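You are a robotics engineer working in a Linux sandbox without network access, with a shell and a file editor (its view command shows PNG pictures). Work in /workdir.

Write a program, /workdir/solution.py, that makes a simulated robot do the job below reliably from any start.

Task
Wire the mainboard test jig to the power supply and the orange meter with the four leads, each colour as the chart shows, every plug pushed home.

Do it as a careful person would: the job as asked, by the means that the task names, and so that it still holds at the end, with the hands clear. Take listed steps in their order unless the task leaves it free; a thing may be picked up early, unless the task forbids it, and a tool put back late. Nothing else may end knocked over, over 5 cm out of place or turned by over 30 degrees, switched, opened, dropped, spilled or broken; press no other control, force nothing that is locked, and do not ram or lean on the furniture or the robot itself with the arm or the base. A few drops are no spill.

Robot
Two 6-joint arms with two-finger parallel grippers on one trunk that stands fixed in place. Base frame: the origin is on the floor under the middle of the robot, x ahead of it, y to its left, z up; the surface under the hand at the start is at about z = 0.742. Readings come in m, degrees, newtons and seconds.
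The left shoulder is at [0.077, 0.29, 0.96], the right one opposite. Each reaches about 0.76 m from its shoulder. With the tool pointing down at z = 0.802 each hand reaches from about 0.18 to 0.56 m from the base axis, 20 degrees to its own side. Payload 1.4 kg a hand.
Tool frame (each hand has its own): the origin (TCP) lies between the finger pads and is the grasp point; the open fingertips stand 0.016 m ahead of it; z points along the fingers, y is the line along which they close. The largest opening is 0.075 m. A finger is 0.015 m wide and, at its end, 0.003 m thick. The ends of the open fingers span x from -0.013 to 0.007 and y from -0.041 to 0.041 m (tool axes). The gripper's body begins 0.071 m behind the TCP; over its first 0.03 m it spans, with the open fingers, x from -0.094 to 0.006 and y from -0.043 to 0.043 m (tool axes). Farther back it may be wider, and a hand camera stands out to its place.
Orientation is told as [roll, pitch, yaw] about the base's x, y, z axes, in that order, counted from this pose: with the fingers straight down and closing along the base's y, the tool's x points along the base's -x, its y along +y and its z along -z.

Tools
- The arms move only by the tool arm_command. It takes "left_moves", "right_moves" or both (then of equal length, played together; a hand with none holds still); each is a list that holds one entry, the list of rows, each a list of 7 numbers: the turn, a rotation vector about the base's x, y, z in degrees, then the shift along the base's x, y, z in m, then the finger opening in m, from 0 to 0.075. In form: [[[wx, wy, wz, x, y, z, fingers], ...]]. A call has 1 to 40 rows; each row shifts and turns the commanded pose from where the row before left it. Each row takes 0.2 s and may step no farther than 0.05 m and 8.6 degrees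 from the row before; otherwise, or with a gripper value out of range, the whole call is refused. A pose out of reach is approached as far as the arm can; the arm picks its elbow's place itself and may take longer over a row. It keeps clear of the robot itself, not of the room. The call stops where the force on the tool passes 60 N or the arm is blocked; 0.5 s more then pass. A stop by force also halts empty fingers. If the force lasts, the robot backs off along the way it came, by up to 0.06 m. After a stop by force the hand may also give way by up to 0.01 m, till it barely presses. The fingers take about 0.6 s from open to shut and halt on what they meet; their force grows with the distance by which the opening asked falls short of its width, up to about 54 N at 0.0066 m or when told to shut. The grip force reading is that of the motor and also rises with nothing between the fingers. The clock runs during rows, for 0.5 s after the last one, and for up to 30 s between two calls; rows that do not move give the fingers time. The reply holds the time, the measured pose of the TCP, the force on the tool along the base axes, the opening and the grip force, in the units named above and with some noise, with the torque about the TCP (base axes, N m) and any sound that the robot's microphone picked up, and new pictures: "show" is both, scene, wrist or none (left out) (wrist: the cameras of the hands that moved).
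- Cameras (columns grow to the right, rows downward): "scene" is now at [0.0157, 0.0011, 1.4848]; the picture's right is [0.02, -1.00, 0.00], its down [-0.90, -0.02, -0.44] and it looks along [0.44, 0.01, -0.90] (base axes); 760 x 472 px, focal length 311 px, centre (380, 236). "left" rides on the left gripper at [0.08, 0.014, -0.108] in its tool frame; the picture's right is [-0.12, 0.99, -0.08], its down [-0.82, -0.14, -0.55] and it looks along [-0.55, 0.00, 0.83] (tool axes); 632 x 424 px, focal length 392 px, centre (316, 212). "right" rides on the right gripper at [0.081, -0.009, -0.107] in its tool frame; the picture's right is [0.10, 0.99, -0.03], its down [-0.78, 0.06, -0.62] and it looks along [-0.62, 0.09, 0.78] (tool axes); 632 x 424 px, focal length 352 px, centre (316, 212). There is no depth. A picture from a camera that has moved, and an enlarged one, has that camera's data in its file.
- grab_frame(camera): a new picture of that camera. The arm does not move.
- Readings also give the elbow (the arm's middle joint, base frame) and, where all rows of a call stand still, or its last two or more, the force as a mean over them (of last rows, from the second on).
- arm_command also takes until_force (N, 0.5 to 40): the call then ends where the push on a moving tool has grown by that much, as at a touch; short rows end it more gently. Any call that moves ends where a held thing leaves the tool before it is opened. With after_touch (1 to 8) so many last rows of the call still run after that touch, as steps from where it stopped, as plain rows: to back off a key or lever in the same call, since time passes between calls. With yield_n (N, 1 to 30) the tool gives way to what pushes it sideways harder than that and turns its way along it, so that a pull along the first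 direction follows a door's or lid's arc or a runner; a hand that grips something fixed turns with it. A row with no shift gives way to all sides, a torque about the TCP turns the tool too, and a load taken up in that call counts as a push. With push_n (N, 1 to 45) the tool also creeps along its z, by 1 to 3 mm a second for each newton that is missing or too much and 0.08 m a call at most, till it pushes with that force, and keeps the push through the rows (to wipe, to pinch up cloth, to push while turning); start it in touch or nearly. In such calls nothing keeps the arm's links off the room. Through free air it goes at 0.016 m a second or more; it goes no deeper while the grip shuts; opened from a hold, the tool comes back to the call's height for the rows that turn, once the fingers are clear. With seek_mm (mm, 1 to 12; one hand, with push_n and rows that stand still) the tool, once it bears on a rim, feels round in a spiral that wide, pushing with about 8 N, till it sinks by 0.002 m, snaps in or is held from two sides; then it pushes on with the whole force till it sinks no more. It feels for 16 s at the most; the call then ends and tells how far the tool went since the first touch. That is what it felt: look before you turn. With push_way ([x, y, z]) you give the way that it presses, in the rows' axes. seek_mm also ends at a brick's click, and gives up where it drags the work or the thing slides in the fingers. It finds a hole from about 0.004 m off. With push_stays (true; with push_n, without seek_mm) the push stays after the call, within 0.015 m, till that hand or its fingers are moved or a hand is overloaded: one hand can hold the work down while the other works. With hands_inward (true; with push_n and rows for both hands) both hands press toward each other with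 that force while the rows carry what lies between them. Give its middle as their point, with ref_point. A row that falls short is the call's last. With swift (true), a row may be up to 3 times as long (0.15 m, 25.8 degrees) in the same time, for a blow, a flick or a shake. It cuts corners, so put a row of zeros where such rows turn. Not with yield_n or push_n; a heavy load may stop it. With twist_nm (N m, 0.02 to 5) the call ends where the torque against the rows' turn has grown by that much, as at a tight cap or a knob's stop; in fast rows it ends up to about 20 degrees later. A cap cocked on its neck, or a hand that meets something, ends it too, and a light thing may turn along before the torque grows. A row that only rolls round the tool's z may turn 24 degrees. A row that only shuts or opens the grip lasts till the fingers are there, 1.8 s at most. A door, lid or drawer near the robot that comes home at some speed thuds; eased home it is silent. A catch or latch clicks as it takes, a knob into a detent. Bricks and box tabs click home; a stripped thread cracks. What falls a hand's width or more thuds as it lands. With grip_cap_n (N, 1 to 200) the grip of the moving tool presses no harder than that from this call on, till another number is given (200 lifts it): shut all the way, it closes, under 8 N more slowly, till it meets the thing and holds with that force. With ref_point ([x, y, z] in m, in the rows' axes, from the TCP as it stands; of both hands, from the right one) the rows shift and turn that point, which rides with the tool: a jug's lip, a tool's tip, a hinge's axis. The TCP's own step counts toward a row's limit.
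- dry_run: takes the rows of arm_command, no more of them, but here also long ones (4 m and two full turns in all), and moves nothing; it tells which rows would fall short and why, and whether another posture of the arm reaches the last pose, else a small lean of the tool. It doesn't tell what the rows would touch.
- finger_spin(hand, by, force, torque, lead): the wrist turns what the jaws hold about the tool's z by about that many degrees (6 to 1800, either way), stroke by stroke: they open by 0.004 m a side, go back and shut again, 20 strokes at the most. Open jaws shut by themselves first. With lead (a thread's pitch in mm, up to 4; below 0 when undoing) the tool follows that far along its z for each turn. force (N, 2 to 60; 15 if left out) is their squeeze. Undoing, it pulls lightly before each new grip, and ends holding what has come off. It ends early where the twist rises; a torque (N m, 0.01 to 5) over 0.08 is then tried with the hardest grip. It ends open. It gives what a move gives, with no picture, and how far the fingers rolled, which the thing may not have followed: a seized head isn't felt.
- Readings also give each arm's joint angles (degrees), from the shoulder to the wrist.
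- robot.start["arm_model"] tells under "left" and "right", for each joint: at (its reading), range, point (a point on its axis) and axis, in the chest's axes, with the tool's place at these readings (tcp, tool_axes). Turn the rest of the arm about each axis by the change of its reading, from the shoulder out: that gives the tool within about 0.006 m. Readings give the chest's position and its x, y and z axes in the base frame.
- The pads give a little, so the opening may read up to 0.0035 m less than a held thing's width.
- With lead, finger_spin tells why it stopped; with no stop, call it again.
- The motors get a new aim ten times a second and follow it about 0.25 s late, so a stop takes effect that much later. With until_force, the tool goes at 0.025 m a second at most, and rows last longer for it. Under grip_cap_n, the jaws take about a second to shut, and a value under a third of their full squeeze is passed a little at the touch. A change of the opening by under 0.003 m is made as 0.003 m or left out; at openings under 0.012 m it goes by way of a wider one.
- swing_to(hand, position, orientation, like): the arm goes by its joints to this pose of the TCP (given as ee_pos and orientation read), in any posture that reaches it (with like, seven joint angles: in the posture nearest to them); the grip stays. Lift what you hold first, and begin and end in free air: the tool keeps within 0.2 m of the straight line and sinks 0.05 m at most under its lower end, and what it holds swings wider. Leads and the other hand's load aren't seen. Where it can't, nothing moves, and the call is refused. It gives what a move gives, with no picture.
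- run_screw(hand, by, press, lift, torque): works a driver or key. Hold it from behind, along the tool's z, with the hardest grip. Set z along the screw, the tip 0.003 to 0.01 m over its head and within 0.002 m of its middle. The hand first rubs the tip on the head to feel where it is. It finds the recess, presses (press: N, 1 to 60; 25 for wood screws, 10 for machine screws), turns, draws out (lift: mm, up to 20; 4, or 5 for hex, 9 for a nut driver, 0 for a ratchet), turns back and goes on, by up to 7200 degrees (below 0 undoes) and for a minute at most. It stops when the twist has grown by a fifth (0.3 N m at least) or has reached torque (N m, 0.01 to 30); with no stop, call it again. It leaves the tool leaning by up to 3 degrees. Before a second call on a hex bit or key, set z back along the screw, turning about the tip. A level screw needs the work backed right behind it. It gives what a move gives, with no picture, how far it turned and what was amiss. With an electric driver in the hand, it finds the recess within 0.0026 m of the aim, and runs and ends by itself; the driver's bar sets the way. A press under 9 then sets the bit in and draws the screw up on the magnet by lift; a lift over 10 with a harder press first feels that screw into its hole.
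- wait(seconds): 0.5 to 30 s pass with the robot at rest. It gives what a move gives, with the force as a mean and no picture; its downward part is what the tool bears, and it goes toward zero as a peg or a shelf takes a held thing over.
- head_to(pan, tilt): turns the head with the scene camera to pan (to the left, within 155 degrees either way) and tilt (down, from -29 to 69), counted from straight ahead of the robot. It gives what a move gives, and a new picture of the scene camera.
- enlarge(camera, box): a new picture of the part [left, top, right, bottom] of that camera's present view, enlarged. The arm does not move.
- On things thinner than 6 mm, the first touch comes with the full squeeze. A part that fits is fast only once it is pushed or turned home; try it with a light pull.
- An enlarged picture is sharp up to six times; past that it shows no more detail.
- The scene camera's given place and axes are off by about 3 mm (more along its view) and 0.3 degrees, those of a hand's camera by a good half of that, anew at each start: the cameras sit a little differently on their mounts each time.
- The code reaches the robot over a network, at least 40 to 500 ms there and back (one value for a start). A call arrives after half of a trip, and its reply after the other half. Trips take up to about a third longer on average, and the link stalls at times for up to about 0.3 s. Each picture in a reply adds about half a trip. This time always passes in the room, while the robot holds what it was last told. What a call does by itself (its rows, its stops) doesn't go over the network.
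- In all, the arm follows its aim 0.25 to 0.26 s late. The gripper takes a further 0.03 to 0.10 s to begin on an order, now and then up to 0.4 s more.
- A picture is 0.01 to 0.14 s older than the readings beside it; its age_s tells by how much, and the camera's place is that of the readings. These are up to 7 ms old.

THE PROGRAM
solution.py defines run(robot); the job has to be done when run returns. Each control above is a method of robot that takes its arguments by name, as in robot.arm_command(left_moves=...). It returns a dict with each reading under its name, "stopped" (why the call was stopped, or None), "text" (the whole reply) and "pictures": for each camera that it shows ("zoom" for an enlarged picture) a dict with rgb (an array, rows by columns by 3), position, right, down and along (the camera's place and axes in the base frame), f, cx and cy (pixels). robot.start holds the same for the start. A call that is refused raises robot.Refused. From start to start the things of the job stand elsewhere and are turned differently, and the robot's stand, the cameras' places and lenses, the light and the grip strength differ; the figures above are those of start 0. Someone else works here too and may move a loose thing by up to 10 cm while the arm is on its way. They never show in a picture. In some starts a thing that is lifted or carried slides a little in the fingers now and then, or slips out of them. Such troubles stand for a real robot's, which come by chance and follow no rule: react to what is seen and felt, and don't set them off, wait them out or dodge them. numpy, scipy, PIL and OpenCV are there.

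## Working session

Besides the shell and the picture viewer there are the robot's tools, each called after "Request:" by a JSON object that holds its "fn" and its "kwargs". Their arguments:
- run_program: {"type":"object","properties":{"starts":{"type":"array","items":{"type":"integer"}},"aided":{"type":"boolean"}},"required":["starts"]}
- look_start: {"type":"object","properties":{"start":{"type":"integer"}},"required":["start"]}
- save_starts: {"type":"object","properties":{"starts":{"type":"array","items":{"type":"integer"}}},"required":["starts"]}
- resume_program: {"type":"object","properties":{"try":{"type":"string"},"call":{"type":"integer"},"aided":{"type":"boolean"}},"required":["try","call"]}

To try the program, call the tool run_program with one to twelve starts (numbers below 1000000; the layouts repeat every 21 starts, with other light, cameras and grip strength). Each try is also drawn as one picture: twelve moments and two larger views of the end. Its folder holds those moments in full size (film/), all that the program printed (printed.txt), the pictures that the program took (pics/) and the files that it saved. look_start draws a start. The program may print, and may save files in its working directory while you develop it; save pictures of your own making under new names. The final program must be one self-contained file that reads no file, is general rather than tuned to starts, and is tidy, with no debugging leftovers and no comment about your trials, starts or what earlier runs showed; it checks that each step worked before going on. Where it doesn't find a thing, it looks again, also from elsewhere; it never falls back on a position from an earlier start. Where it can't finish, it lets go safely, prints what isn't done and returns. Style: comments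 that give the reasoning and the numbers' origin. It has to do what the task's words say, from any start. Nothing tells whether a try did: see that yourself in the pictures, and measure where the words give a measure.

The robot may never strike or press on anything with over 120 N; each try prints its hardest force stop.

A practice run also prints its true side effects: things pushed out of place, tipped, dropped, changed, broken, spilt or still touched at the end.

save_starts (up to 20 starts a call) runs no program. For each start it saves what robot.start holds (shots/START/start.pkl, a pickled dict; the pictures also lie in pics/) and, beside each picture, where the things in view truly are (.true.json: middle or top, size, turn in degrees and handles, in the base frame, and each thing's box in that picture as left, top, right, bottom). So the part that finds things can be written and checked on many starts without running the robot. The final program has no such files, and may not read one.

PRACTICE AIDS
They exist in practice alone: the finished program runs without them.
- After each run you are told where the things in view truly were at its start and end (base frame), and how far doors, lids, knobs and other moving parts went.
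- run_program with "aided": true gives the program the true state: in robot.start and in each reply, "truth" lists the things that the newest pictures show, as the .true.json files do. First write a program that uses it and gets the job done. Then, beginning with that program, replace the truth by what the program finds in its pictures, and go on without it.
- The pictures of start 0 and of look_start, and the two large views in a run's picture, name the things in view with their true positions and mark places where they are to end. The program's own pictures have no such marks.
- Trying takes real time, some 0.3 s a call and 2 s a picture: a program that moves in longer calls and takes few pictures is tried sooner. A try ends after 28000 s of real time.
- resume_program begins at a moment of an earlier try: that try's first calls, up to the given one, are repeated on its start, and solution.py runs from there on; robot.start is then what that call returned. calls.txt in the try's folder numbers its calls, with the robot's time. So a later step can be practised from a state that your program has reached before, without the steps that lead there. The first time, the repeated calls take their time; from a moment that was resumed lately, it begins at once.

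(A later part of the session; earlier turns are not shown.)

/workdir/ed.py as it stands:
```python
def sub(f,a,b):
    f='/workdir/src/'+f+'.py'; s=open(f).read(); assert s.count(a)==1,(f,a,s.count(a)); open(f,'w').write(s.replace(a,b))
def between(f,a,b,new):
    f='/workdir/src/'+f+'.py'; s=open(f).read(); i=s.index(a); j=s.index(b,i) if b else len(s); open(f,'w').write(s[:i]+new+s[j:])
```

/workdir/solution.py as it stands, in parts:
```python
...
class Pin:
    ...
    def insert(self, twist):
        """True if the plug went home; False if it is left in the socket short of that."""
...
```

```bash
cd /workdir && grep -n "itertools.product" src/i_skill.py && grep -n "def comb" -A45 src/i_skill.py && cat mkfinal.sh
```

```text
165:    for aside, lean, camera_ahead, pilot in itertools.product((0, 20, -20), (25, 0), (True, False), pilots):
163:def comb(pilots, hole, azimuth):
164-    """Push a cable out from under an upright plug, with a fingertip on the panel at each side, if there is room."""
165-    for aside, lean, camera_ahead, pilot in itertools.product((0, 20, -20), (25, 0), (True, False), pilots):
166-        hold, way = hold_at(lean * DEG, camera_ahead, 0, 0), azimuth + aside * DEG
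167-        spots = hole + np.outer(np.linspace(-22, 18, 9) * MM, heading(way))
168-        if can_take(pilot, hold, spots, [way] * len(spots)).all():
169-            poses = [Frame.level(spot, way) @ hold for spot in spots]
170-            pilot.arm.opening = JAW_GAP
171-            print('  comb', pilot.arm.side, round(azimuth / DEG), aside, lean, camera_ahead)  #D
172-            height = descend(pilot, poses[0], -4 * MM)
173-            stroke(pilot.arm, [pose.moved((height - 1.5 * MM) * UP) for pose in poses])
174-            # The fingers go all the way back before they rise, since the cable may have ridden up on one.
175-            pilot.arm.press([poses[0].moved(rise * UP) for rise in (height + 3 * MM, HOVER)])
176-            return
177-
178-
179-def hold_down_supply(pilot):
180-    """Bear down on the supply's top with the shut fingertips, which more than doubles what it takes to slide it.
181-
182-    Returns the hand's pose, or None if it cannot get there."""
183-    arm, bench = pilot.arm, pilot.bench
184-    _, depth, height = bench.scale * SUPPLY_SIZE
185-    spots = bench.supply.world(pilot.random.uniform([-0.03, 0.05, height], [0.03, depth - 0.02, height], (3000, 3)))
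186-    tools = pilot.postures(spots, [120, -35, -110], [220, 35, 110])
187-    low, high = [arm.solve(tools, spots + rise * UP - tools @ FINGERTIPS) for rise in (0.015, HOVER)]
188-    # The robot keeps the arms' aims apart, and that of a pushing hand lies about 0.04 m beyond it.
189-    gap = pilot.gap_to_mate(*pilot.spheres(low, 0)) - 0.04
190-    gap[np.minimum(pilot.room(low, 0), pilot.room(high, 0)) < 0.01] = -1
191-    best = np.argmin(tools[:, 2, 2] - 20 * np.minimum(gap, 0.06))       # upright, if there is room
192-    print('    gap', gap[best], tools[best, 2, 2], np.degrees(low[best]).round(), bench.supply.local(spots[best]))  #D
193-    if gap[best] < 0:
194-        return None
195-    pose = Frame(spots[best] - tools[best] @ FINGERTIPS, tools[best])
196-    arm.opening = 0
197-    try:
198-        pilot.go(arm.reach(pose.moved(HOVER * UP)))
199-        arm.approach([pose.moved(share * HOVER * UP) for share in (0.6, 0.35, 0.2)])
200-        arm.press([pose])
201-        arm.press([pose], bench.supply.axes @ [0, -5, -25], FINGERTIPS)
202-    except Failed as trouble:
203-        print(f'The supply cannot be held down: {trouble}.')
204-        return None
205-    return pose
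206-
207-
208-def sight_socket(insertion, name):
cd /workdir; cat src/*.py | grep -v '#D$' > ${1:-solution.py}; python3 -c "import ast;ast.parse(open('${1:-solution.py}').read())"; awk 'length>120{print FILENAME": "FNR": "$0}' ${1:-solution.py}
```

```bash
cd /workdir && python3 - <<'E'
import sys
sys.path.insert(0,'/workdir')
from ed import *
sub('i_skill',"""    for aside, lean, camera_ahead, pilot in itertools.product((0, 20, -20), (25, 0), (True, False), pilots):
""","""    asides, leans = (0, 15, -15, 30, -30), (25, 12, 0, 38)              # degrees, in the order of preference
    for aside, lean, camera_ahead, pilot in itertools.product(asides, leans, (True, False), pilots):
""")
E
bash mkfinal.sh; wc solution.py; diff old/final_085.py solution.py; python3 -m pyflakes solution.py 2>/dev/null; cp -r src old/src_089; cp solution.py old/final_089.py
```

```text
  2097  15146 117800 solution.py
840c840
<         """Whether a jig socket's metal bush shows between its collar and its plug, as from 2 mm short of home.
---
>         """Whether a jig socket's metal bush shows between its collar and its plug, as from 1.5 mm short of home.
842c842
<         A cable that is drawn along the plug's foot can work it up that far. Nothing is told where one hides it."""
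---
>         A cable that is drawn round the plug's foot can wedge it up. Nothing is told where another one hides it."""
851,852c851,852
<         # The last 4 mm of a plug that is home differ by 0.12 at most from the rest of it.
<         return misfit(colours[-16:], np.median(colours, axis=0), 0.7, 1.4).max() > 0.2
---
>         # The last 4 mm of a plug that is home differ by about 0.05 from the rest of it, the bush by 0.3.
>         return misfit(colours[-16:], np.median(colours, axis=0), 0.7, 1.4).max() > 0.15
904a905,915
>     def cable_side(self, name):
>         """The heading from a jig socket to where its lead comes nearest to passing under the plug's edge."""
>         plane = self.sockets[name].panel.moved(2 * MM * UP)
>         points = pierce(self.eye, self.cables[self.wired[name]] - self.eye, plane)
>         line = np.transpose(grid([5], [-18, -12, 12, 18], [0])) * MM        # beside the pin, clear of the collar
> 
>         def miss(azimuth):
>             return norm(Frame.level(plane.origin, azimuth).world(line)[:, None] - points).min(1, initial=1).mean()
> 
>         return min(np.arange(0, 360, 10) * DEG, key=miss)
> 
1255a1267,1268
>         if name in bench.proud:     # the steeper the fingers, the harder they can push
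>             cost += (50 - lean) / 15
1360a1374,1383
> def stroke(arm, poses):
>     """Lead the fingertips along a level line of poses, against whatever holds them back."""
>     way, force = unit(poses[-1].origin - poses[0].origin), 0
>     for pose in poses:
>         # A leaning hand that is held back would dig in. So it makes up for its lag, and lifts a little.
>         arm.press([pose], force * (way + 0.3 * UP), FINGERTIPS)
>         lag = (pose.world(FINGERTIPS) - arm.frame().world(FINGERTIPS)) @ way / MM
>         force = np.clip(force + 0.3 * (lag - 2), 0, 12)     # the wrist gives 1 mm for each 0.3 N
> 
> 
1380,1385c1403
<             force = 0
<             for pose in poses:
<                 # A leaning hand that is held back would dig in. So it makes up for its lag, and lifts a little.
<                 arm.press([pose], force * (way + 0.3 * UP), FINGERTIPS)
<                 lag = (pose.world(FINGERTIPS) - arm.frame().world(FINGERTIPS)) @ way / MM
<                 force = np.clip(force + 0.3 * (lag - 2), 0, 12)     # the wrist gives 1 mm for each 0.3 N
---
>             stroke(arm, poses)
1421a1440,1455
> def comb(pilots, hole, azimuth):
>     """Push a cable out from under an upright plug, with a fingertip on the panel at each side, if there is room."""
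>     asides, leans = (0, 15, -15, 30, -30), (25, 12, 0, 38)              # degrees, in the order of preference
>     for aside, lean, camera_ahead, pilot in itertools.product(asides, leans, (True, False), pilots):
>         hold, way = hold_at(lean * DEG, camera_ahead, 0, 0), azimuth + aside * DEG
>         spots = hole + np.outer(np.linspace(-22, 18, 9) * MM, heading(way))
>         if can_take(pilot, hold, spots, [way] * len(spots)).all():
>             poses = [Frame.level(spot, way) @ hold for spot in spots]
>             pilot.arm.opening = JAW_GAP
>             height = descend(pilot, poses[0], -4 * MM)
>             stroke(pilot.arm, [pose.moved((height - 1.5 * MM) * UP) for pose in poses])
>             # The fingers go all the way back before they rise, since the cable may have ridden up on one.
>             pilot.arm.press([poses[0].moved(rise * UP) for rise in (height + 3 * MM, HOVER)])
>             return
> 
> 
1980,1981c2014
<         """Push home a plug that stands out. Meanwhile it is not to count as an obstacle."""
<         colour = self.bench.wired.pop(name)
---
>         """Free the foot of a plug that stands out, and push it home."""
1982a2016,2017
>         comb(self.pilots, self.bench.sockets[name].panel.origin, self.bench.cable_side(name))
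>         colour = self.bench.wired.pop(name)     # while it is taken hold of, it is no obstacle
```

Request:
{"fn": "run_program", "kwargs": {"starts": [76,77,78,79,80,81,82,83,95,96,97,99]}}

```text
start 76: the program ran to its end; ended at 1426 s after 790 calls; force stops 0; side effects: none; picture: runs/089_start76/film.png
truly, at the start (base frame, m): red patch lead middle [0.45, -0.094, 0.739]; red banana plug middle [0.503, 0.126, 0.741], turned -3.0 degrees; red banana plug middle [0.472, -0.308, 0.741], turned -4.0 degrees; yellow patch lead middle [0.413, -0.253, 0.738]; yellow banana plug middle [0.469, -0.036, 0.741], turned -10.0 degrees; yellow banana plug middle [0.421, -0.477, 0.741], turned -10.0 degrees; black patch lead middle [0.359, -0.016, 0.738]; black banana plug middle [0.356, 0.183, 0.741], turned 49.0 degrees; black banana plug middle [0.283, -0.23, 0.741], turned -3.0 degrees; blue patch lead middle [0.343, -0.205, 0.738]; blue banana plug middle [0.416, 0.009, 0.741], turned -30.0 degrees; blue banana plug middle [0.388, -0.421, 0.741], turned 44.0 degrees; orange meter middle [0.525, -0.385, 0.753], turned -97.0 degrees
truly, at the end (base frame, m): red patch lead middle [0.479, 0.073, 0.765]; red banana plug middle [0.53, 0.008, 0.771], turned 63.0 degrees; red banana plug middle [0.562, 0.204, 0.768], turned -74.0 degrees; yellow patch lead middle [0.439, -0.276, 0.801]; yellow banana plug middle [0.47, -0.403, 0.775], turned 12.0 degrees; yellow banana plug middle [0.505, -0.191, 0.771], turned -134.0 degrees; black patch lead middle [0.485, 0.079, 0.769]; black banana plug middle [0.523, -0.049, 0.771], turned 58.0 degrees; black banana plug middle [0.544, 0.27, 0.768], turned 106.0 degrees; blue patch lead middle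 [0.449, -0.237, 0.789]; blue banana plug middle [0.473, -0.378, 0.775], turned 88.0 degrees; blue banana plug middle [0.513, -0.134, 0.771], turned -145.0 degrees
meter V: the pin did not meet the panel where it should, so the plug or the panel has shifted.
All eight plugs are home.

start 77: the program ran to its end; ended at 1626 s after 961 calls; force stops 0; side effects: none; picture: runs/089_start77/film.png
truly, at the start (base frame, m): red patch lead middle [0.472, 0.287, 0.741]; red banana plug middle [0.355, 0.457, 0.744], turned 69.0 degrees; red banana plug middle [0.48, 0.062, 0.744], turned -16.0 degrees; yellow patch lead middle [0.407, 0.032, 0.741]; yellow banana plug middle [0.41, 0.221, 0.744], turned -42.0 degrees; yellow banana plug middle [0.542, -0.145, 0.744], turned 52.0 degrees; black patch lead middle [0.415, 0.378, 0.741]; black banana plug middle [0.39, 0.612, 0.744], turned 2.0 degrees; black banana plug middle [0.453, 0.145, 0.744], turned 10.0 degrees; blue patch lead middle [0.32, 0.016, 0.74]; blue banana plug middle [0.294, 0.24, 0.744], turned 22.0 degrees; blue banana plug middle [0.379, -0.168, 0.744], turned 72.0 degrees; small power supply middle [0.538, 0.514, 0.801], turned -102.0 degrees
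truly, at the end (base frame, m): red patch lead middle [0.441, 0.417, 0.765]; red banana plug middle [0.516, 0.327, 0.774], turned 100.0 degrees; red banana plug middle [0.46, 0.494, 0.771], turned 79.0 degrees; yellow patch lead middle [0.543, 0.063, 0.792]; yellow banana plug middle [0.592, -0.084, 0.778], turned 130.0 degrees; yellow banana plug middle [0.557, 0.128, 0.774], turned -57.0 degrees; black patch lead middle [0.437, 0.409, 0.783]; black banana plug middle [0.527, 0.27, 0.775], turned 148.0 degrees; black banana plug middle [0.474, 0.562, 0.771], turned -101.0 degrees; blue patch lead middle [0.569, 0.086, 0.801]; blue banana plug middle [0.587, -0.058, 0.778], turned -58.0 degrees; blue banana plug middle [0.545, 0.185, 0.775], turned -38.0 degrees
All eight plugs are home.

start 78: the program ran to its end; ended at 1238 s after 705 calls; force stops 0; side effects: none; picture: runs/089_start78/film.png
truly, at the start (base frame, m): red patch lead middle [0.439, 0.239, 0.744]; red banana plug middle [0.383, 0.47, 0.747], turned 15.0 degrees; red banana plug middle [0.494, 0.008, 0.747], turned 14.0 degrees; yellow patch lead middle [0.377, 0.185, 0.744]; yellow banana plug middle [0.324, 0.396, 0.747], turned 41.0 degrees; yellow banana plug middle [0.465, -0.009, 0.747], turned 56.0 degrees; black patch lead middle [0.401, 0.3, 0.744]; black banana plug middle [0.32, 0.502, 0.747], turned 45.0 degrees; black banana plug middle [0.438, 0.069, 0.747], turned 10.0 degrees; blue patch lead middle [0.368, 0.064, 0.744]; blue banana plug middle [0.321, 0.256, 0.747], turned 53.0 degrees; blue banana plug middle [0.397, -0.125, 0.747], turned 63.0 degrees; small power supply middle [0.509, 0.527, 0.805], turned -96.0 degrees
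truly, at the end (base frame, m): red patch lead middle [0.39, 0.407, 0.782]; red banana plug middle [0.431, 0.499, 0.775], turned -97.0 degrees; red banana plug middle [0.52, 0.348, 0.778], turned -24.0 degrees; yellow patch lead middle [0.643, 0.037, 0.804]; yellow banana plug middle [0.566, 0.146, 0.778], turned 67.0 degrees; yellow banana plug middle [0.605, -0.063, 0.782], turned -151.0 degrees; black patch lead middle [0.428, 0.421, 0.785]; black banana plug middle [0.439, 0.57, 0.775], turned -96.0 degrees; black banana plug middle [0.533, 0.29, 0.778], turned -29.0 degrees; blue patch lead middle [0.549, 0.109, 0.788]; blue banana plug middle [0.599, -0.038, 0.782], turned 104.0 degrees; blue banana plug middle [0.553, 0.204, 0.778], turned -38.0 degrees
All eight plugs are home.

start 79: the program ran to its end; ended at 1212 s after 727 calls; force stops 0; side effects: none; picture: runs/089_start79/film.png
truly, at the start (base frame, m): red patch lead middle [0.415, -0.017, 0.744]; red banana plug middle [0.395, 0.201, 0.746], turned 36.0 degrees; red banana plug middle [0.409, -0.251, 0.746], turned -5.0 degrees; yellow patch lead middle [0.335, -0.003, 0.743]; yellow banana plug middle [0.36, 0.197, 0.746], turned -37.0 degrees; yellow banana plug middle [0.371, -0.203, 0.746], turned -32.0 degrees; black patch lead middle [0.418, 0.055, 0.746]; black banana plug middle [0.509, 0.253, 0.746], turned -41.0 degrees; black banana plug middle [0.453, -0.148, 0.746], turned 32.0 degrees; blue patch lead middle [0.38, -0.198, 0.742]; blue banana plug middle [0.36, 0.019, 0.746], turned 28.0 degrees; blue banana plug middle [0.354, -0.412, 0.746], turned 6.0 degrees; orange meter middle [0.511, -0.333, 0.757], turned -99.0 degrees; door middle [-0.045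, 0.708, 0.999], turned to 0.0 degrees (shut 0.0, open 100.0)
truly, at the end (base frame, m): red patch lead middle [0.448, 0.163, 0.785]; red banana plug middle [0.531, 0.059, 0.775], turned 121.0 degrees; red banana plug middle [0.546, 0.216, 0.772], turned -105.0 degrees; yellow patch lead middle [0.451, -0.226, 0.798]; yellow banana plug middle [0.498, -0.138, 0.775], turned 32.0 degrees; yellow banana plug middle [0.454, -0.35, 0.779], turned -176.0 degrees; black patch lead middle [0.497, 0.139, 0.781]; black banana plug middle [0.522, 0.003, 0.775], turned 63.0 degrees; black banana plug middle [0.565, 0.282, 0.772], turned -106.0 degrees; blue patch lead middle [0.458, -0.169, 0.786]; blue banana plug middle [0.459, -0.324, 0.779], turned 89.0 degrees; blue banana plug middle [0.508, -0.082, 0.775], turned -69.0 degrees
truly, parts that move: door turns from 0 (shut) to 100 (open) degrees: 0 at the start, 0 to 0 on the way, 0 at the end
All eight plugs are home.

start 80: the program ran to its end; ended at 1843 s after 879 calls; force stops 0; side effects: none; picture: runs/089_start80/film.png
truly, at the start (base frame, m): red patch lead middle [0.39, 0.024, 0.743]; red banana plug middle [0.368, 0.254, 0.746], turned 6.0 degrees; red banana plug middle [0.395, -0.21, 0.746], turned 6.0 degrees; yellow patch lead middle [0.35, -0.079, 0.743]; yellow banana plug middle [0.415, 0.144, 0.747], turned -23.0 degrees; yellow banana plug middle [0.366, -0.305, 0.746], turned 24.0 degrees; black patch lead middle [0.414, 0.078, 0.743]; black banana plug middle [0.435, 0.307, 0.746], turned -29.0 degrees; black banana plug middle [0.421, -0.157, 0.746], turned 2.0 degrees; blue patch lead middle [0.274, -0.267, 0.743]; blue banana plug middle [0.299, -0.053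, 0.746], turned -24.0 degrees; blue banana plug middle [0.355, -0.479, 0.746], turned 20.0 degrees; orange meter middle [0.5, -0.384, 0.758], turned -95.0 degrees; small power supply middle [0.534, 0.203, 0.801], turned -131.0 degrees
truly, at the end (base frame, m): red patch lead middle [0.407, 0.107, 0.77]; red banana plug middle [0.49, 0.007, 0.775], turned 61.0 degrees; red banana plug middle [0.458, 0.223, 0.772], turned 49.0 degrees; yellow patch lead middle [0.452, -0.257, 0.8]; yellow banana plug middle [0.446, -0.405, 0.779], turned 70.0 degrees; yellow banana plug middle [0.473, -0.19, 0.775], turned -82.0 degrees; black patch lead middle [0.456, 0.12, 0.785]; black banana plug middle [0.485, -0.049, 0.775], turned 55.0 degrees; black banana plug middle [0.502, 0.275, 0.772], turned 50.0 degrees; blue patch lead middle [0.477, -0.287, 0.791]; blue banana plug middle [0.478, -0.134, 0.775], turned 37.0 degrees; blue banana plug middle [0.448, -0.38, 0.779], turned 82.0 degrees; door lever middle [0.153, 0.585, 1.021], turned to -0.0 degrees (shut 0.0, open 40.0)
truly, parts that move: door lever turns from 0 (shut) to 40 (open) degrees: -0 at the start, -0 to -0 on the way, -0 at the end
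All eight plugs are home.

start 81: the program ran to its end; ended at 1843 s after 899 calls; force stops 1, the hardest at 60 N; side effects: none; picture: runs/089_start81/film.png
truly, at the start (base frame, m): red patch lead middle [0.498, 0.075, 0.752]; red banana plug middle [0.486, 0.308, 0.756], turned -18.0 degrees; red banana plug middle [0.531, -0.159, 0.756], turned -3.0 degrees; yellow patch lead middle [0.449, -0.116, 0.752]; yellow banana plug middle [0.473, 0.098, 0.756], turned -25.0 degrees; yellow banana plug middle [0.456, -0.336, 0.756], turned -31.0 degrees; black patch lead middle [0.382, 0.072, 0.755]; black banana plug middle [0.387, 0.296, 0.756], turned -27.0 degrees; black banana plug middle [0.397, -0.16, 0.756], turned -5.0 degrees; blue patch lead middle [0.38, 0.082, 0.753]; blue banana plug middle [0.348, 0.306, 0.756], turned -25.0 degrees; blue banana plug middle [0.413, -0.148, 0.756], turned 4.0 degrees; small power supply middle [0.599, 0.344, 0.813], turned -58.0 degrees
truly, at the end (base frame, m): red patch lead middle [0.511, 0.194, 0.796]; red banana plug middle [0.557, 0.164, 0.786], turned 86.0 degrees; red banana plug middle [0.548, 0.28, 0.783], turned 121.0 degrees; yellow patch lead middle [0.631, -0.169, 0.839]; yellow banana plug middle [0.571, -0.041, 0.786], turned 55.0 degrees; yellow banana plug middle [0.577, -0.255, 0.79], turned 157.0 degrees; black patch lead middle [0.508, 0.19, 0.793]; black banana plug middle [0.561, 0.105, 0.786], turned 78.0 degrees; black banana plug middle [0.514, 0.341, 0.783], turned -61.0 degrees; blue patch lead middle [0.588, -0.095, 0.825]; blue banana plug middle [0.567, 0.018, 0.786], turned 118.0 degrees; blue banana plug middle [0.575, -0.228, 0.79], turned -172.0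 degrees
supply +: stopped in row 1 (left hand): the force on the tool passed its limit at 60 N (the readings are from after the stop); the commanded pose is now the measured one.
All eight plugs are home.

start 82: the program ran to its end; ended at 1570 s after 870 calls; force stops 0; side effects: none; picture: runs/089_start82/film.png
truly, at the start (base frame, m): red patch lead middle [0.488, 0.15, 0.751]; red banana plug middle [0.431, 0.371, 0.754], turned 45.0 degrees; red banana plug middle [0.546, -0.076, 0.754], turned 6.0 degrees; yellow patch lead middle [0.418, 0.07, 0.751]; yellow banana plug middle [0.378, 0.302, 0.754], turned 9.0 degrees; yellow banana plug middle [0.424, -0.164, 0.754], turned -7.0 degrees; black patch lead middle [0.382, 0.207, 0.752]; black banana plug middle [0.325, 0.411, 0.754], turned -24.0 degrees; black banana plug middle [0.472, 0.002, 0.754], turned -1.0 degrees; blue patch lead middle [0.386, -0.033, 0.751]; blue banana plug middle [0.329, 0.182, 0.754], turned -24.0 degrees; blue banana plug middle [0.509, -0.211, 0.755], turned 75.0 degrees; small power supply middle [0.516, 0.465, 0.81], turned -41.0 degrees
truly, at the end (base frame, m): red patch lead middle [0.474, 0.352, 0.8]; red banana plug middle [0.495, 0.388, 0.781], turned -45.0 degrees; red banana plug middle [0.522, 0.234, 0.784], turned -38.0 degrees; yellow patch lead middle [0.544, -0.035, 0.796]; yellow banana plug middle [0.603, -0.173, 0.787], turned 130.0 degrees; yellow banana plug middle [0.565, 0.039, 0.784], turned -61.0 degrees; black patch lead middle [0.427, 0.26, 0.778]; black banana plug middle [0.534, 0.179, 0.784], turned 151.0 degrees; black banana plug middle [0.443, 0.433, 0.781], turned -40.0 degrees; blue patch lead middle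 [0.57, -0.011, 0.802]; blue banana plug middle [0.552, 0.095, 0.784], turned 124.0 degrees; blue banana plug middle [0.597, -0.148, 0.788], turned -63.0 degrees
jig 19 V: the fingers stayed 0.0 mm apart and did not get the red lead.
All eight plugs are home.

start 83: the program ran to its end; ended at 1561 s after 861 calls; force stops 0; side effects: none; picture: runs/089_start83/film.png
truly, at the start (base frame, m): red patch lead middle [0.38, 0.014, 0.739]; red banana plug middle [0.289, 0.205, 0.741], turned 8.0 degrees; red banana plug middle [0.384, -0.182, 0.741], turned -50.0 degrees; yellow patch lead middle [0.404, -0.028, 0.737]; yellow banana plug middle [0.385, 0.178, 0.741], turned 23.0 degrees; yellow banana plug middle [0.349, -0.239, 0.741], turned 4.0 degrees; black patch lead middle [0.378, 0.143, 0.738]; black banana plug middle [0.35, 0.344, 0.741], turned 49.0 degrees; black banana plug middle [0.34, -0.087, 0.741], turned -15.0 degrees; blue patch lead middle [0.255, 0.018, 0.735]; blue banana plug middle [0.272, 0.217, 0.741], turned -46.0 degrees; blue banana plug middle [0.306, -0.192, 0.741], turned -22.0 degrees; small power supply middle [0.533, 0.364, 0.799], turned -131.0 degrees; orange meter middle [0.531, -0.258, 0.753], turned -90.0 degrees
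truly, at the end (base frame, m): red patch lead middle [0.44, 0.28, 0.766]; red banana plug middle [0.487, 0.136, 0.771], turned 165.0 degrees; red banana plug middle [0.456, 0.381, 0.768], turned -129.0 degrees; yellow patch lead middle [0.49, -0.142, 0.795]; yellow banana plug middle [0.476, -0.284, 0.775], turned -71.0 degrees; yellow banana plug middle [0.487, -0.071, 0.772], turned -67.0 degrees; black patch lead middle [0.461, 0.266, 0.782]; black banana plug middle [0.487, 0.077, 0.771], turned 67.0 degrees; black banana plug middle [0.5, 0.437, 0.768], turned -129.0 degrees; blue patch lead middle [0.46, -0.1, 0.786]; blue banana plug middle [0.476, -0.258, 0.775], turned 103.0 degrees; blue banana plug middle [0.486, -0.012, 0.771], turned -49.0 degrees
All eight plugs are home.

start 95: the program ran to its end; ended at 1662 s after 782 calls; force stops 0; side effects: none; picture: runs/089_start95/film.png
truly, at the start (base frame, m): red patch lead middle [0.373, 0.139, 0.735]; red banana plug middle [0.301, 0.36, 0.737], turned 19.0 degrees; red banana plug middle [0.441, -0.084, 0.737], turned 18.0 degrees; yellow patch lead middle [0.407, -0.04, 0.735]; yellow banana plug middle [0.395, 0.18, 0.737], turned 31.0 degrees; yellow banana plug middle [0.463, -0.257, 0.737], turned 30.0 degrees; black patch lead middle [0.32, 0.148, 0.736]; black banana plug middle [0.23, 0.32, 0.737], turned 86.0 degrees; black banana plug middle [0.33, -0.081, 0.737], turned 16.0 degrees; blue patch lead middle [0.354, 0.072, 0.735]; blue banana plug middle [0.343, 0.304, 0.737], turned -6.0 degrees; blue banana plug middle [0.382, -0.16, 0.737], turned 5.0 degrees; small power supply middle [0.455, 0.369, 0.792], turned -54.0 degrees; orange meter middle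 [0.574, -0.147, 0.749], turned -78.0 degrees
truly, at the end (base frame, m): red patch lead middle [0.351, 0.207, 0.773]; red banana plug middle [0.418, 0.301, 0.763], turned 126.0 degrees; red banana plug middle [0.449, 0.222, 0.766], turned -37.0 degrees; yellow patch lead middle [0.474, -0.045, 0.779]; yellow banana plug middle [0.529, -0.183, 0.77], turned 130.0 degrees; yellow banana plug middle [0.491, 0.032, 0.766], turned -61.0 degrees; black patch lead middle [0.348, 0.212, 0.76]; black banana plug middle [0.379, 0.355, 0.764], turned 126.0 degrees; black banana plug middle [0.461, 0.168, 0.766], turned -29.0 degrees; blue patch lead middle [0.549, -0.044, 0.827]; blue banana plug middle [0.523, -0.158, 0.77], turned -157.0 degrees; blue banana plug middle [0.479, 0.086, 0.766], turned -143.0 degrees
All eight plugs are home.

start 96: the program ran to its end; ended at 1240 s after 741 calls; force stops 0; side effects: none; picture: runs/089_start96/film.png
truly, at the start (base frame, m): red patch lead middle [0.447, 0.115, 0.739]; red banana plug middle [0.451, 0.344, 0.74], turned -20.0 degrees; red banana plug middle [0.512, -0.077, 0.74], turned 39.0 degrees; yellow patch lead middle [0.436, 0.025, 0.739]; yellow banana plug middle [0.36, 0.228, 0.74], turned 43.0 degrees; yellow banana plug middle [0.44, -0.208, 0.74], turned 2.0 degrees; black patch lead middle [0.395, 0.196, 0.737]; black banana plug middle [0.371, 0.412, 0.74], turned -40.0 degrees; black banana plug middle [0.397, -0.018, 0.74], turned -37.0 degrees; blue patch lead middle [0.303, 0.051, 0.736]; blue banana plug middle [0.323, 0.264, 0.74], turned -38.0 degrees; blue banana plug middle [0.384, -0.159, 0.74], turned 3.0 degrees; small power supply middle [0.552, 0.425,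 0.797], turned -103.0 degrees; orange meter middle [0.599, -0.155, 0.752], turned -87.0 degrees
truly, at the end (base frame, m): red patch lead middle [0.47, 0.304, 0.76]; red banana plug middle [0.531, 0.232, 0.772], turned 83.0 degrees; red banana plug middle [0.473, 0.405, 0.767], turned -103.0 degrees; yellow patch lead middle [0.506, -0.068, 0.786]; yellow banana plug middle [0.547, -0.184, 0.774], turned 20.0 degrees; yellow banana plug middle [0.543, 0.031, 0.77], turned 151.0 degrees; black patch lead middle [0.452, 0.326, 0.773]; black banana plug middle [0.535, 0.175, 0.77], turned 141.0 degrees; black banana plug middle [0.488, 0.473, 0.767], turned 76.0 degrees; blue patch lead middle [0.51, 0.001, 0.803]; blue banana plug middle [0.546, -0.158, 0.774], turned 98.0 degrees; blue banana plug middle [0.54, 0.089, 0.77], turned -65.0 degrees
All eight plugs are home.

start 97: the program ran to its end; ended at 1607 s after 768 calls; force stops 0; side effects: none; picture: runs/089_start97/film.png
truly, at the start (base frame, m): red patch lead middle [0.45, -0.089, 0.739]; red banana plug middle [0.502, 0.124, 0.741], turned 4.0 degrees; red banana plug middle [0.474, -0.295, 0.741], turned -3.0 degrees; yellow patch lead middle [0.414, -0.252, 0.738]; yellow banana plug middle [0.469, -0.036, 0.741], turned -11.0 degrees; yellow banana plug middle [0.419, -0.474, 0.741], turned -18.0 degrees; black patch lead middle [0.359, -0.015, 0.738]; black banana plug middle [0.356, 0.181, 0.741], turned 52.0 degrees; black banana plug middle [0.284, -0.229, 0.741], turned 0.0 degrees; blue patch lead middle [0.343, -0.206, 0.738]; blue banana plug middle [0.416, 0.008, 0.741], turned -28.0 degrees; blue banana plug middle [0.387, -0.421, 0.741], turned 45.0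 degrees; orange meter middle [0.525, -0.385, 0.753], turned -97.0 degrees; small power supply middle [0.622, 0.256, 0.798], turned -75.0 degrees
truly, at the end (base frame, m): red patch lead middle [0.474, 0.076, 0.761]; red banana plug middle [0.53, 0.008, 0.771], turned 62.0 degrees; red banana plug middle [0.562, 0.204, 0.768], turned -75.0 degrees; yellow patch lead middle [0.451, -0.276, 0.794]; yellow banana plug middle [0.469, -0.403, 0.775], turned -10.0 degrees; yellow banana plug middle [0.505, -0.191, 0.771], turned -133.0 degrees; black patch lead middle [0.477, 0.085, 0.77]; black banana plug middle [0.544, 0.27, 0.768], turned 105.0 degrees; blue patch lead middle [0.456, -0.237, 0.785]; blue banana plug middle [0.472, -0.378, 0.775], turned -13.0 degrees; blue banana plug middle [0.512, -0.134, 0.771], turned -145.0 degrees; door lever middle [0.216, 0.598, 1.016], turned to -0.0 degrees (shut 0.0, open 40.0)
truly, parts that move: door lever turns from 0 (shut) to 40 (open) degrees: -0 at the start, -0 to -0 on the way, -0 at the end
All eight plugs are home.

start 99: the program ran to its end; ended at 1461 s after 855 calls; force stops 0; side effects: none; picture: runs/089_start99/film.png
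truly, at the start (base frame, m): red patch lead middle [0.439, 0.239, 0.744]; red banana plug middle [0.383, 0.47, 0.747], turned 15.0 degrees; red banana plug middle [0.494, 0.008, 0.747], turned 14.0 degrees; yellow patch lead middle [0.378, 0.185, 0.744]; yellow banana plug middle [0.325, 0.397, 0.747], turned 40.0 degrees; yellow banana plug middle [0.466, -0.01, 0.747], turned 56.0 degrees; black patch lead middle [0.401, 0.3, 0.744]; black banana plug middle [0.319, 0.502, 0.747], turned 45.0 degrees; black banana plug middle [0.438, 0.069, 0.747], turned 11.0 degrees; blue patch lead middle [0.368, 0.064, 0.744]; blue banana plug middle [0.321, 0.256, 0.747], turned 53.0 degrees; blue banana plug middle [0.397, -0.126, 0.747], turned 63.0 degrees; small power supply middle [0.509, 0.527, 0.805], turned -96.0 degrees
truly, at the end (base frame, m): red patch lead middle [0.391, 0.44, 0.784]; red banana plug middle [0.432, 0.499, 0.775], turned -96.0 degrees; red banana plug middle [0.52, 0.348, 0.778], turned -82.0 degrees; yellow patch lead middle [0.545, 0.053, 0.791]; yellow banana plug middle [0.566, 0.146, 0.778], turned 66.0 degrees; yellow banana plug middle [0.605, -0.064, 0.782], turned -150.0 degrees; black patch lead middle [0.456, 0.429, 0.791]; black banana plug middle [0.533, 0.29, 0.778], turned 98.0 degrees; black banana plug middle [0.439, 0.57, 0.775], turned -95.0 degrees; blue patch lead middle [0.537, 0.106, 0.802]; blue banana plug middle [0.598, -0.038, 0.782], turned 111.0 degrees; blue banana plug middle [0.553, 0.204, 0.778], turned -37.0 degrees
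All eight plugs are home.
```

```bash
cd /workdir && cat fin.py && python3 fin.py 089 76:741 77:744 78:747 79:746 80:746 81:756 82:754 83:741 95:737 96:740 97:741 99:747
```

```text
# close-ups and supply shift for runs of the final build:  fin.py RUN n:plug_z ...
exec(open('dev/off.py').read())
names=['supply -','supply +','jig 19 V','jig GND','jig REF','jig TEST','meter COM','meter V']
rows=[];ends=[]
for a in sys.argv[2:]:
    n,z=a.split(':'); R='runs/%s_start%s'%(sys.argv[1],n); G=surveys(R)
    b=Bench(types.SimpleNamespace(pops=0)); b.height=int(z)*MM-6*MM
    V=[loadview(f) for f in G[0]]; b.find_fixtures(V); w=b.read_chart([loadview(f) for g in G[:3] for f in g])
    b.mat=np.median(rectify(V,Patch(b.frame,(-0.3,0.3),(-0.2,-0.06),3*MM)),axis=(0,1)); b.find_supply(V); b.supply_home=b.supply
    V=[loadview(f) for f in G[-1]]; b.find_supply(V); s,t=b.strayed(b.supply); print(R,'supply moved %.0f mm %.0f deg'%(norm(s)/MM,t/DEG),[w[k] for k in names]); row=[]
    for name in names:
        panel=b.sockets[name].panel; eye=V[0].frame.origin
        mid=panel.world(0.012*UP); ray=unit(eye-mid); across=unit(np.cross(panel.axes[:,2],ray))
        row.append(rectify(V,Patch(Frame(mid,np.transpose([across,np.cross(ray,across),ray])),(-0.022,0.022),(-0.02,0.012),0.3*MM)))
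    row=np.hstack(row); cv2.putText(row,n,(2,14),0,0.5,(255,0,255),2); rows.append(row)
    im=rectify(V,Patch(b.ground().frame,(-0.45,0.45),(-0.25,0.2),2*MM)); cv2.putText(im,n,(5,215),0,0.6,(255,0,255),2); ends.append(im)
show(rows,1,'view/b.png'); show(ends,3)
runs/089_start76 supply moved 0 mm 0 deg ['black', 'red', 'red', 'black', 'blue', 'yellow', 'blue', 'yellow']
runs/089_start77 supply moved 0 mm 0 deg ['black', 'red', 'red', 'black', 'blue', 'yellow', 'blue', 'yellow']
runs/089_start78 supply moved 0 mm 0 deg ['black', 'red', 'red', 'black', 'blue', 'yellow', 'blue', 'yellow']
runs/089_start79 supply moved 0 mm 0 deg ['black', 'red', 'red', 'black', 'blue', 'yellow', 'blue', 'yellow']
runs/089_start80 supply moved 0 mm 0 deg ['black', 'red', 'red', 'black', 'blue', 'yellow', 'blue', 'yellow']
runs/089_start81 supply moved 5 mm 2 deg ['black', 'red', 'red', 'black', 'blue', 'yellow', 'blue', 'yellow']
runs/089_start82 supply moved 0 mm 0 deg ['black', 'red', 'red', 'black', 'blue', 'yellow', 'blue', 'yellow']
runs/089_start83 supply moved 4 mm 2 deg ['black', 'red', 'red', 'black', 'blue', 'yellow', 'blue', 'yellow']
runs/089_start95 supply moved 0 mm 1 deg ['black', 'red', 'red', 'black', 'blue', 'yellow', 'blue', 'yellow']
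runs/089_start96 supply moved 2 mm 2 deg ['black', 'red', 'red', 'black', 'blue', 'yellow', 'blue', 'yellow']
runs/089_start97 supply moved 0 mm 0 deg ['black', 'red', 'red', 'black', 'blue', 'yellow', 'blue', 'yellow']
runs/089_start99 supply moved 0 mm 0 deg ['black', 'red', 'red', 'black', 'blue', 'yellow', 'blue', 'yellow']
```

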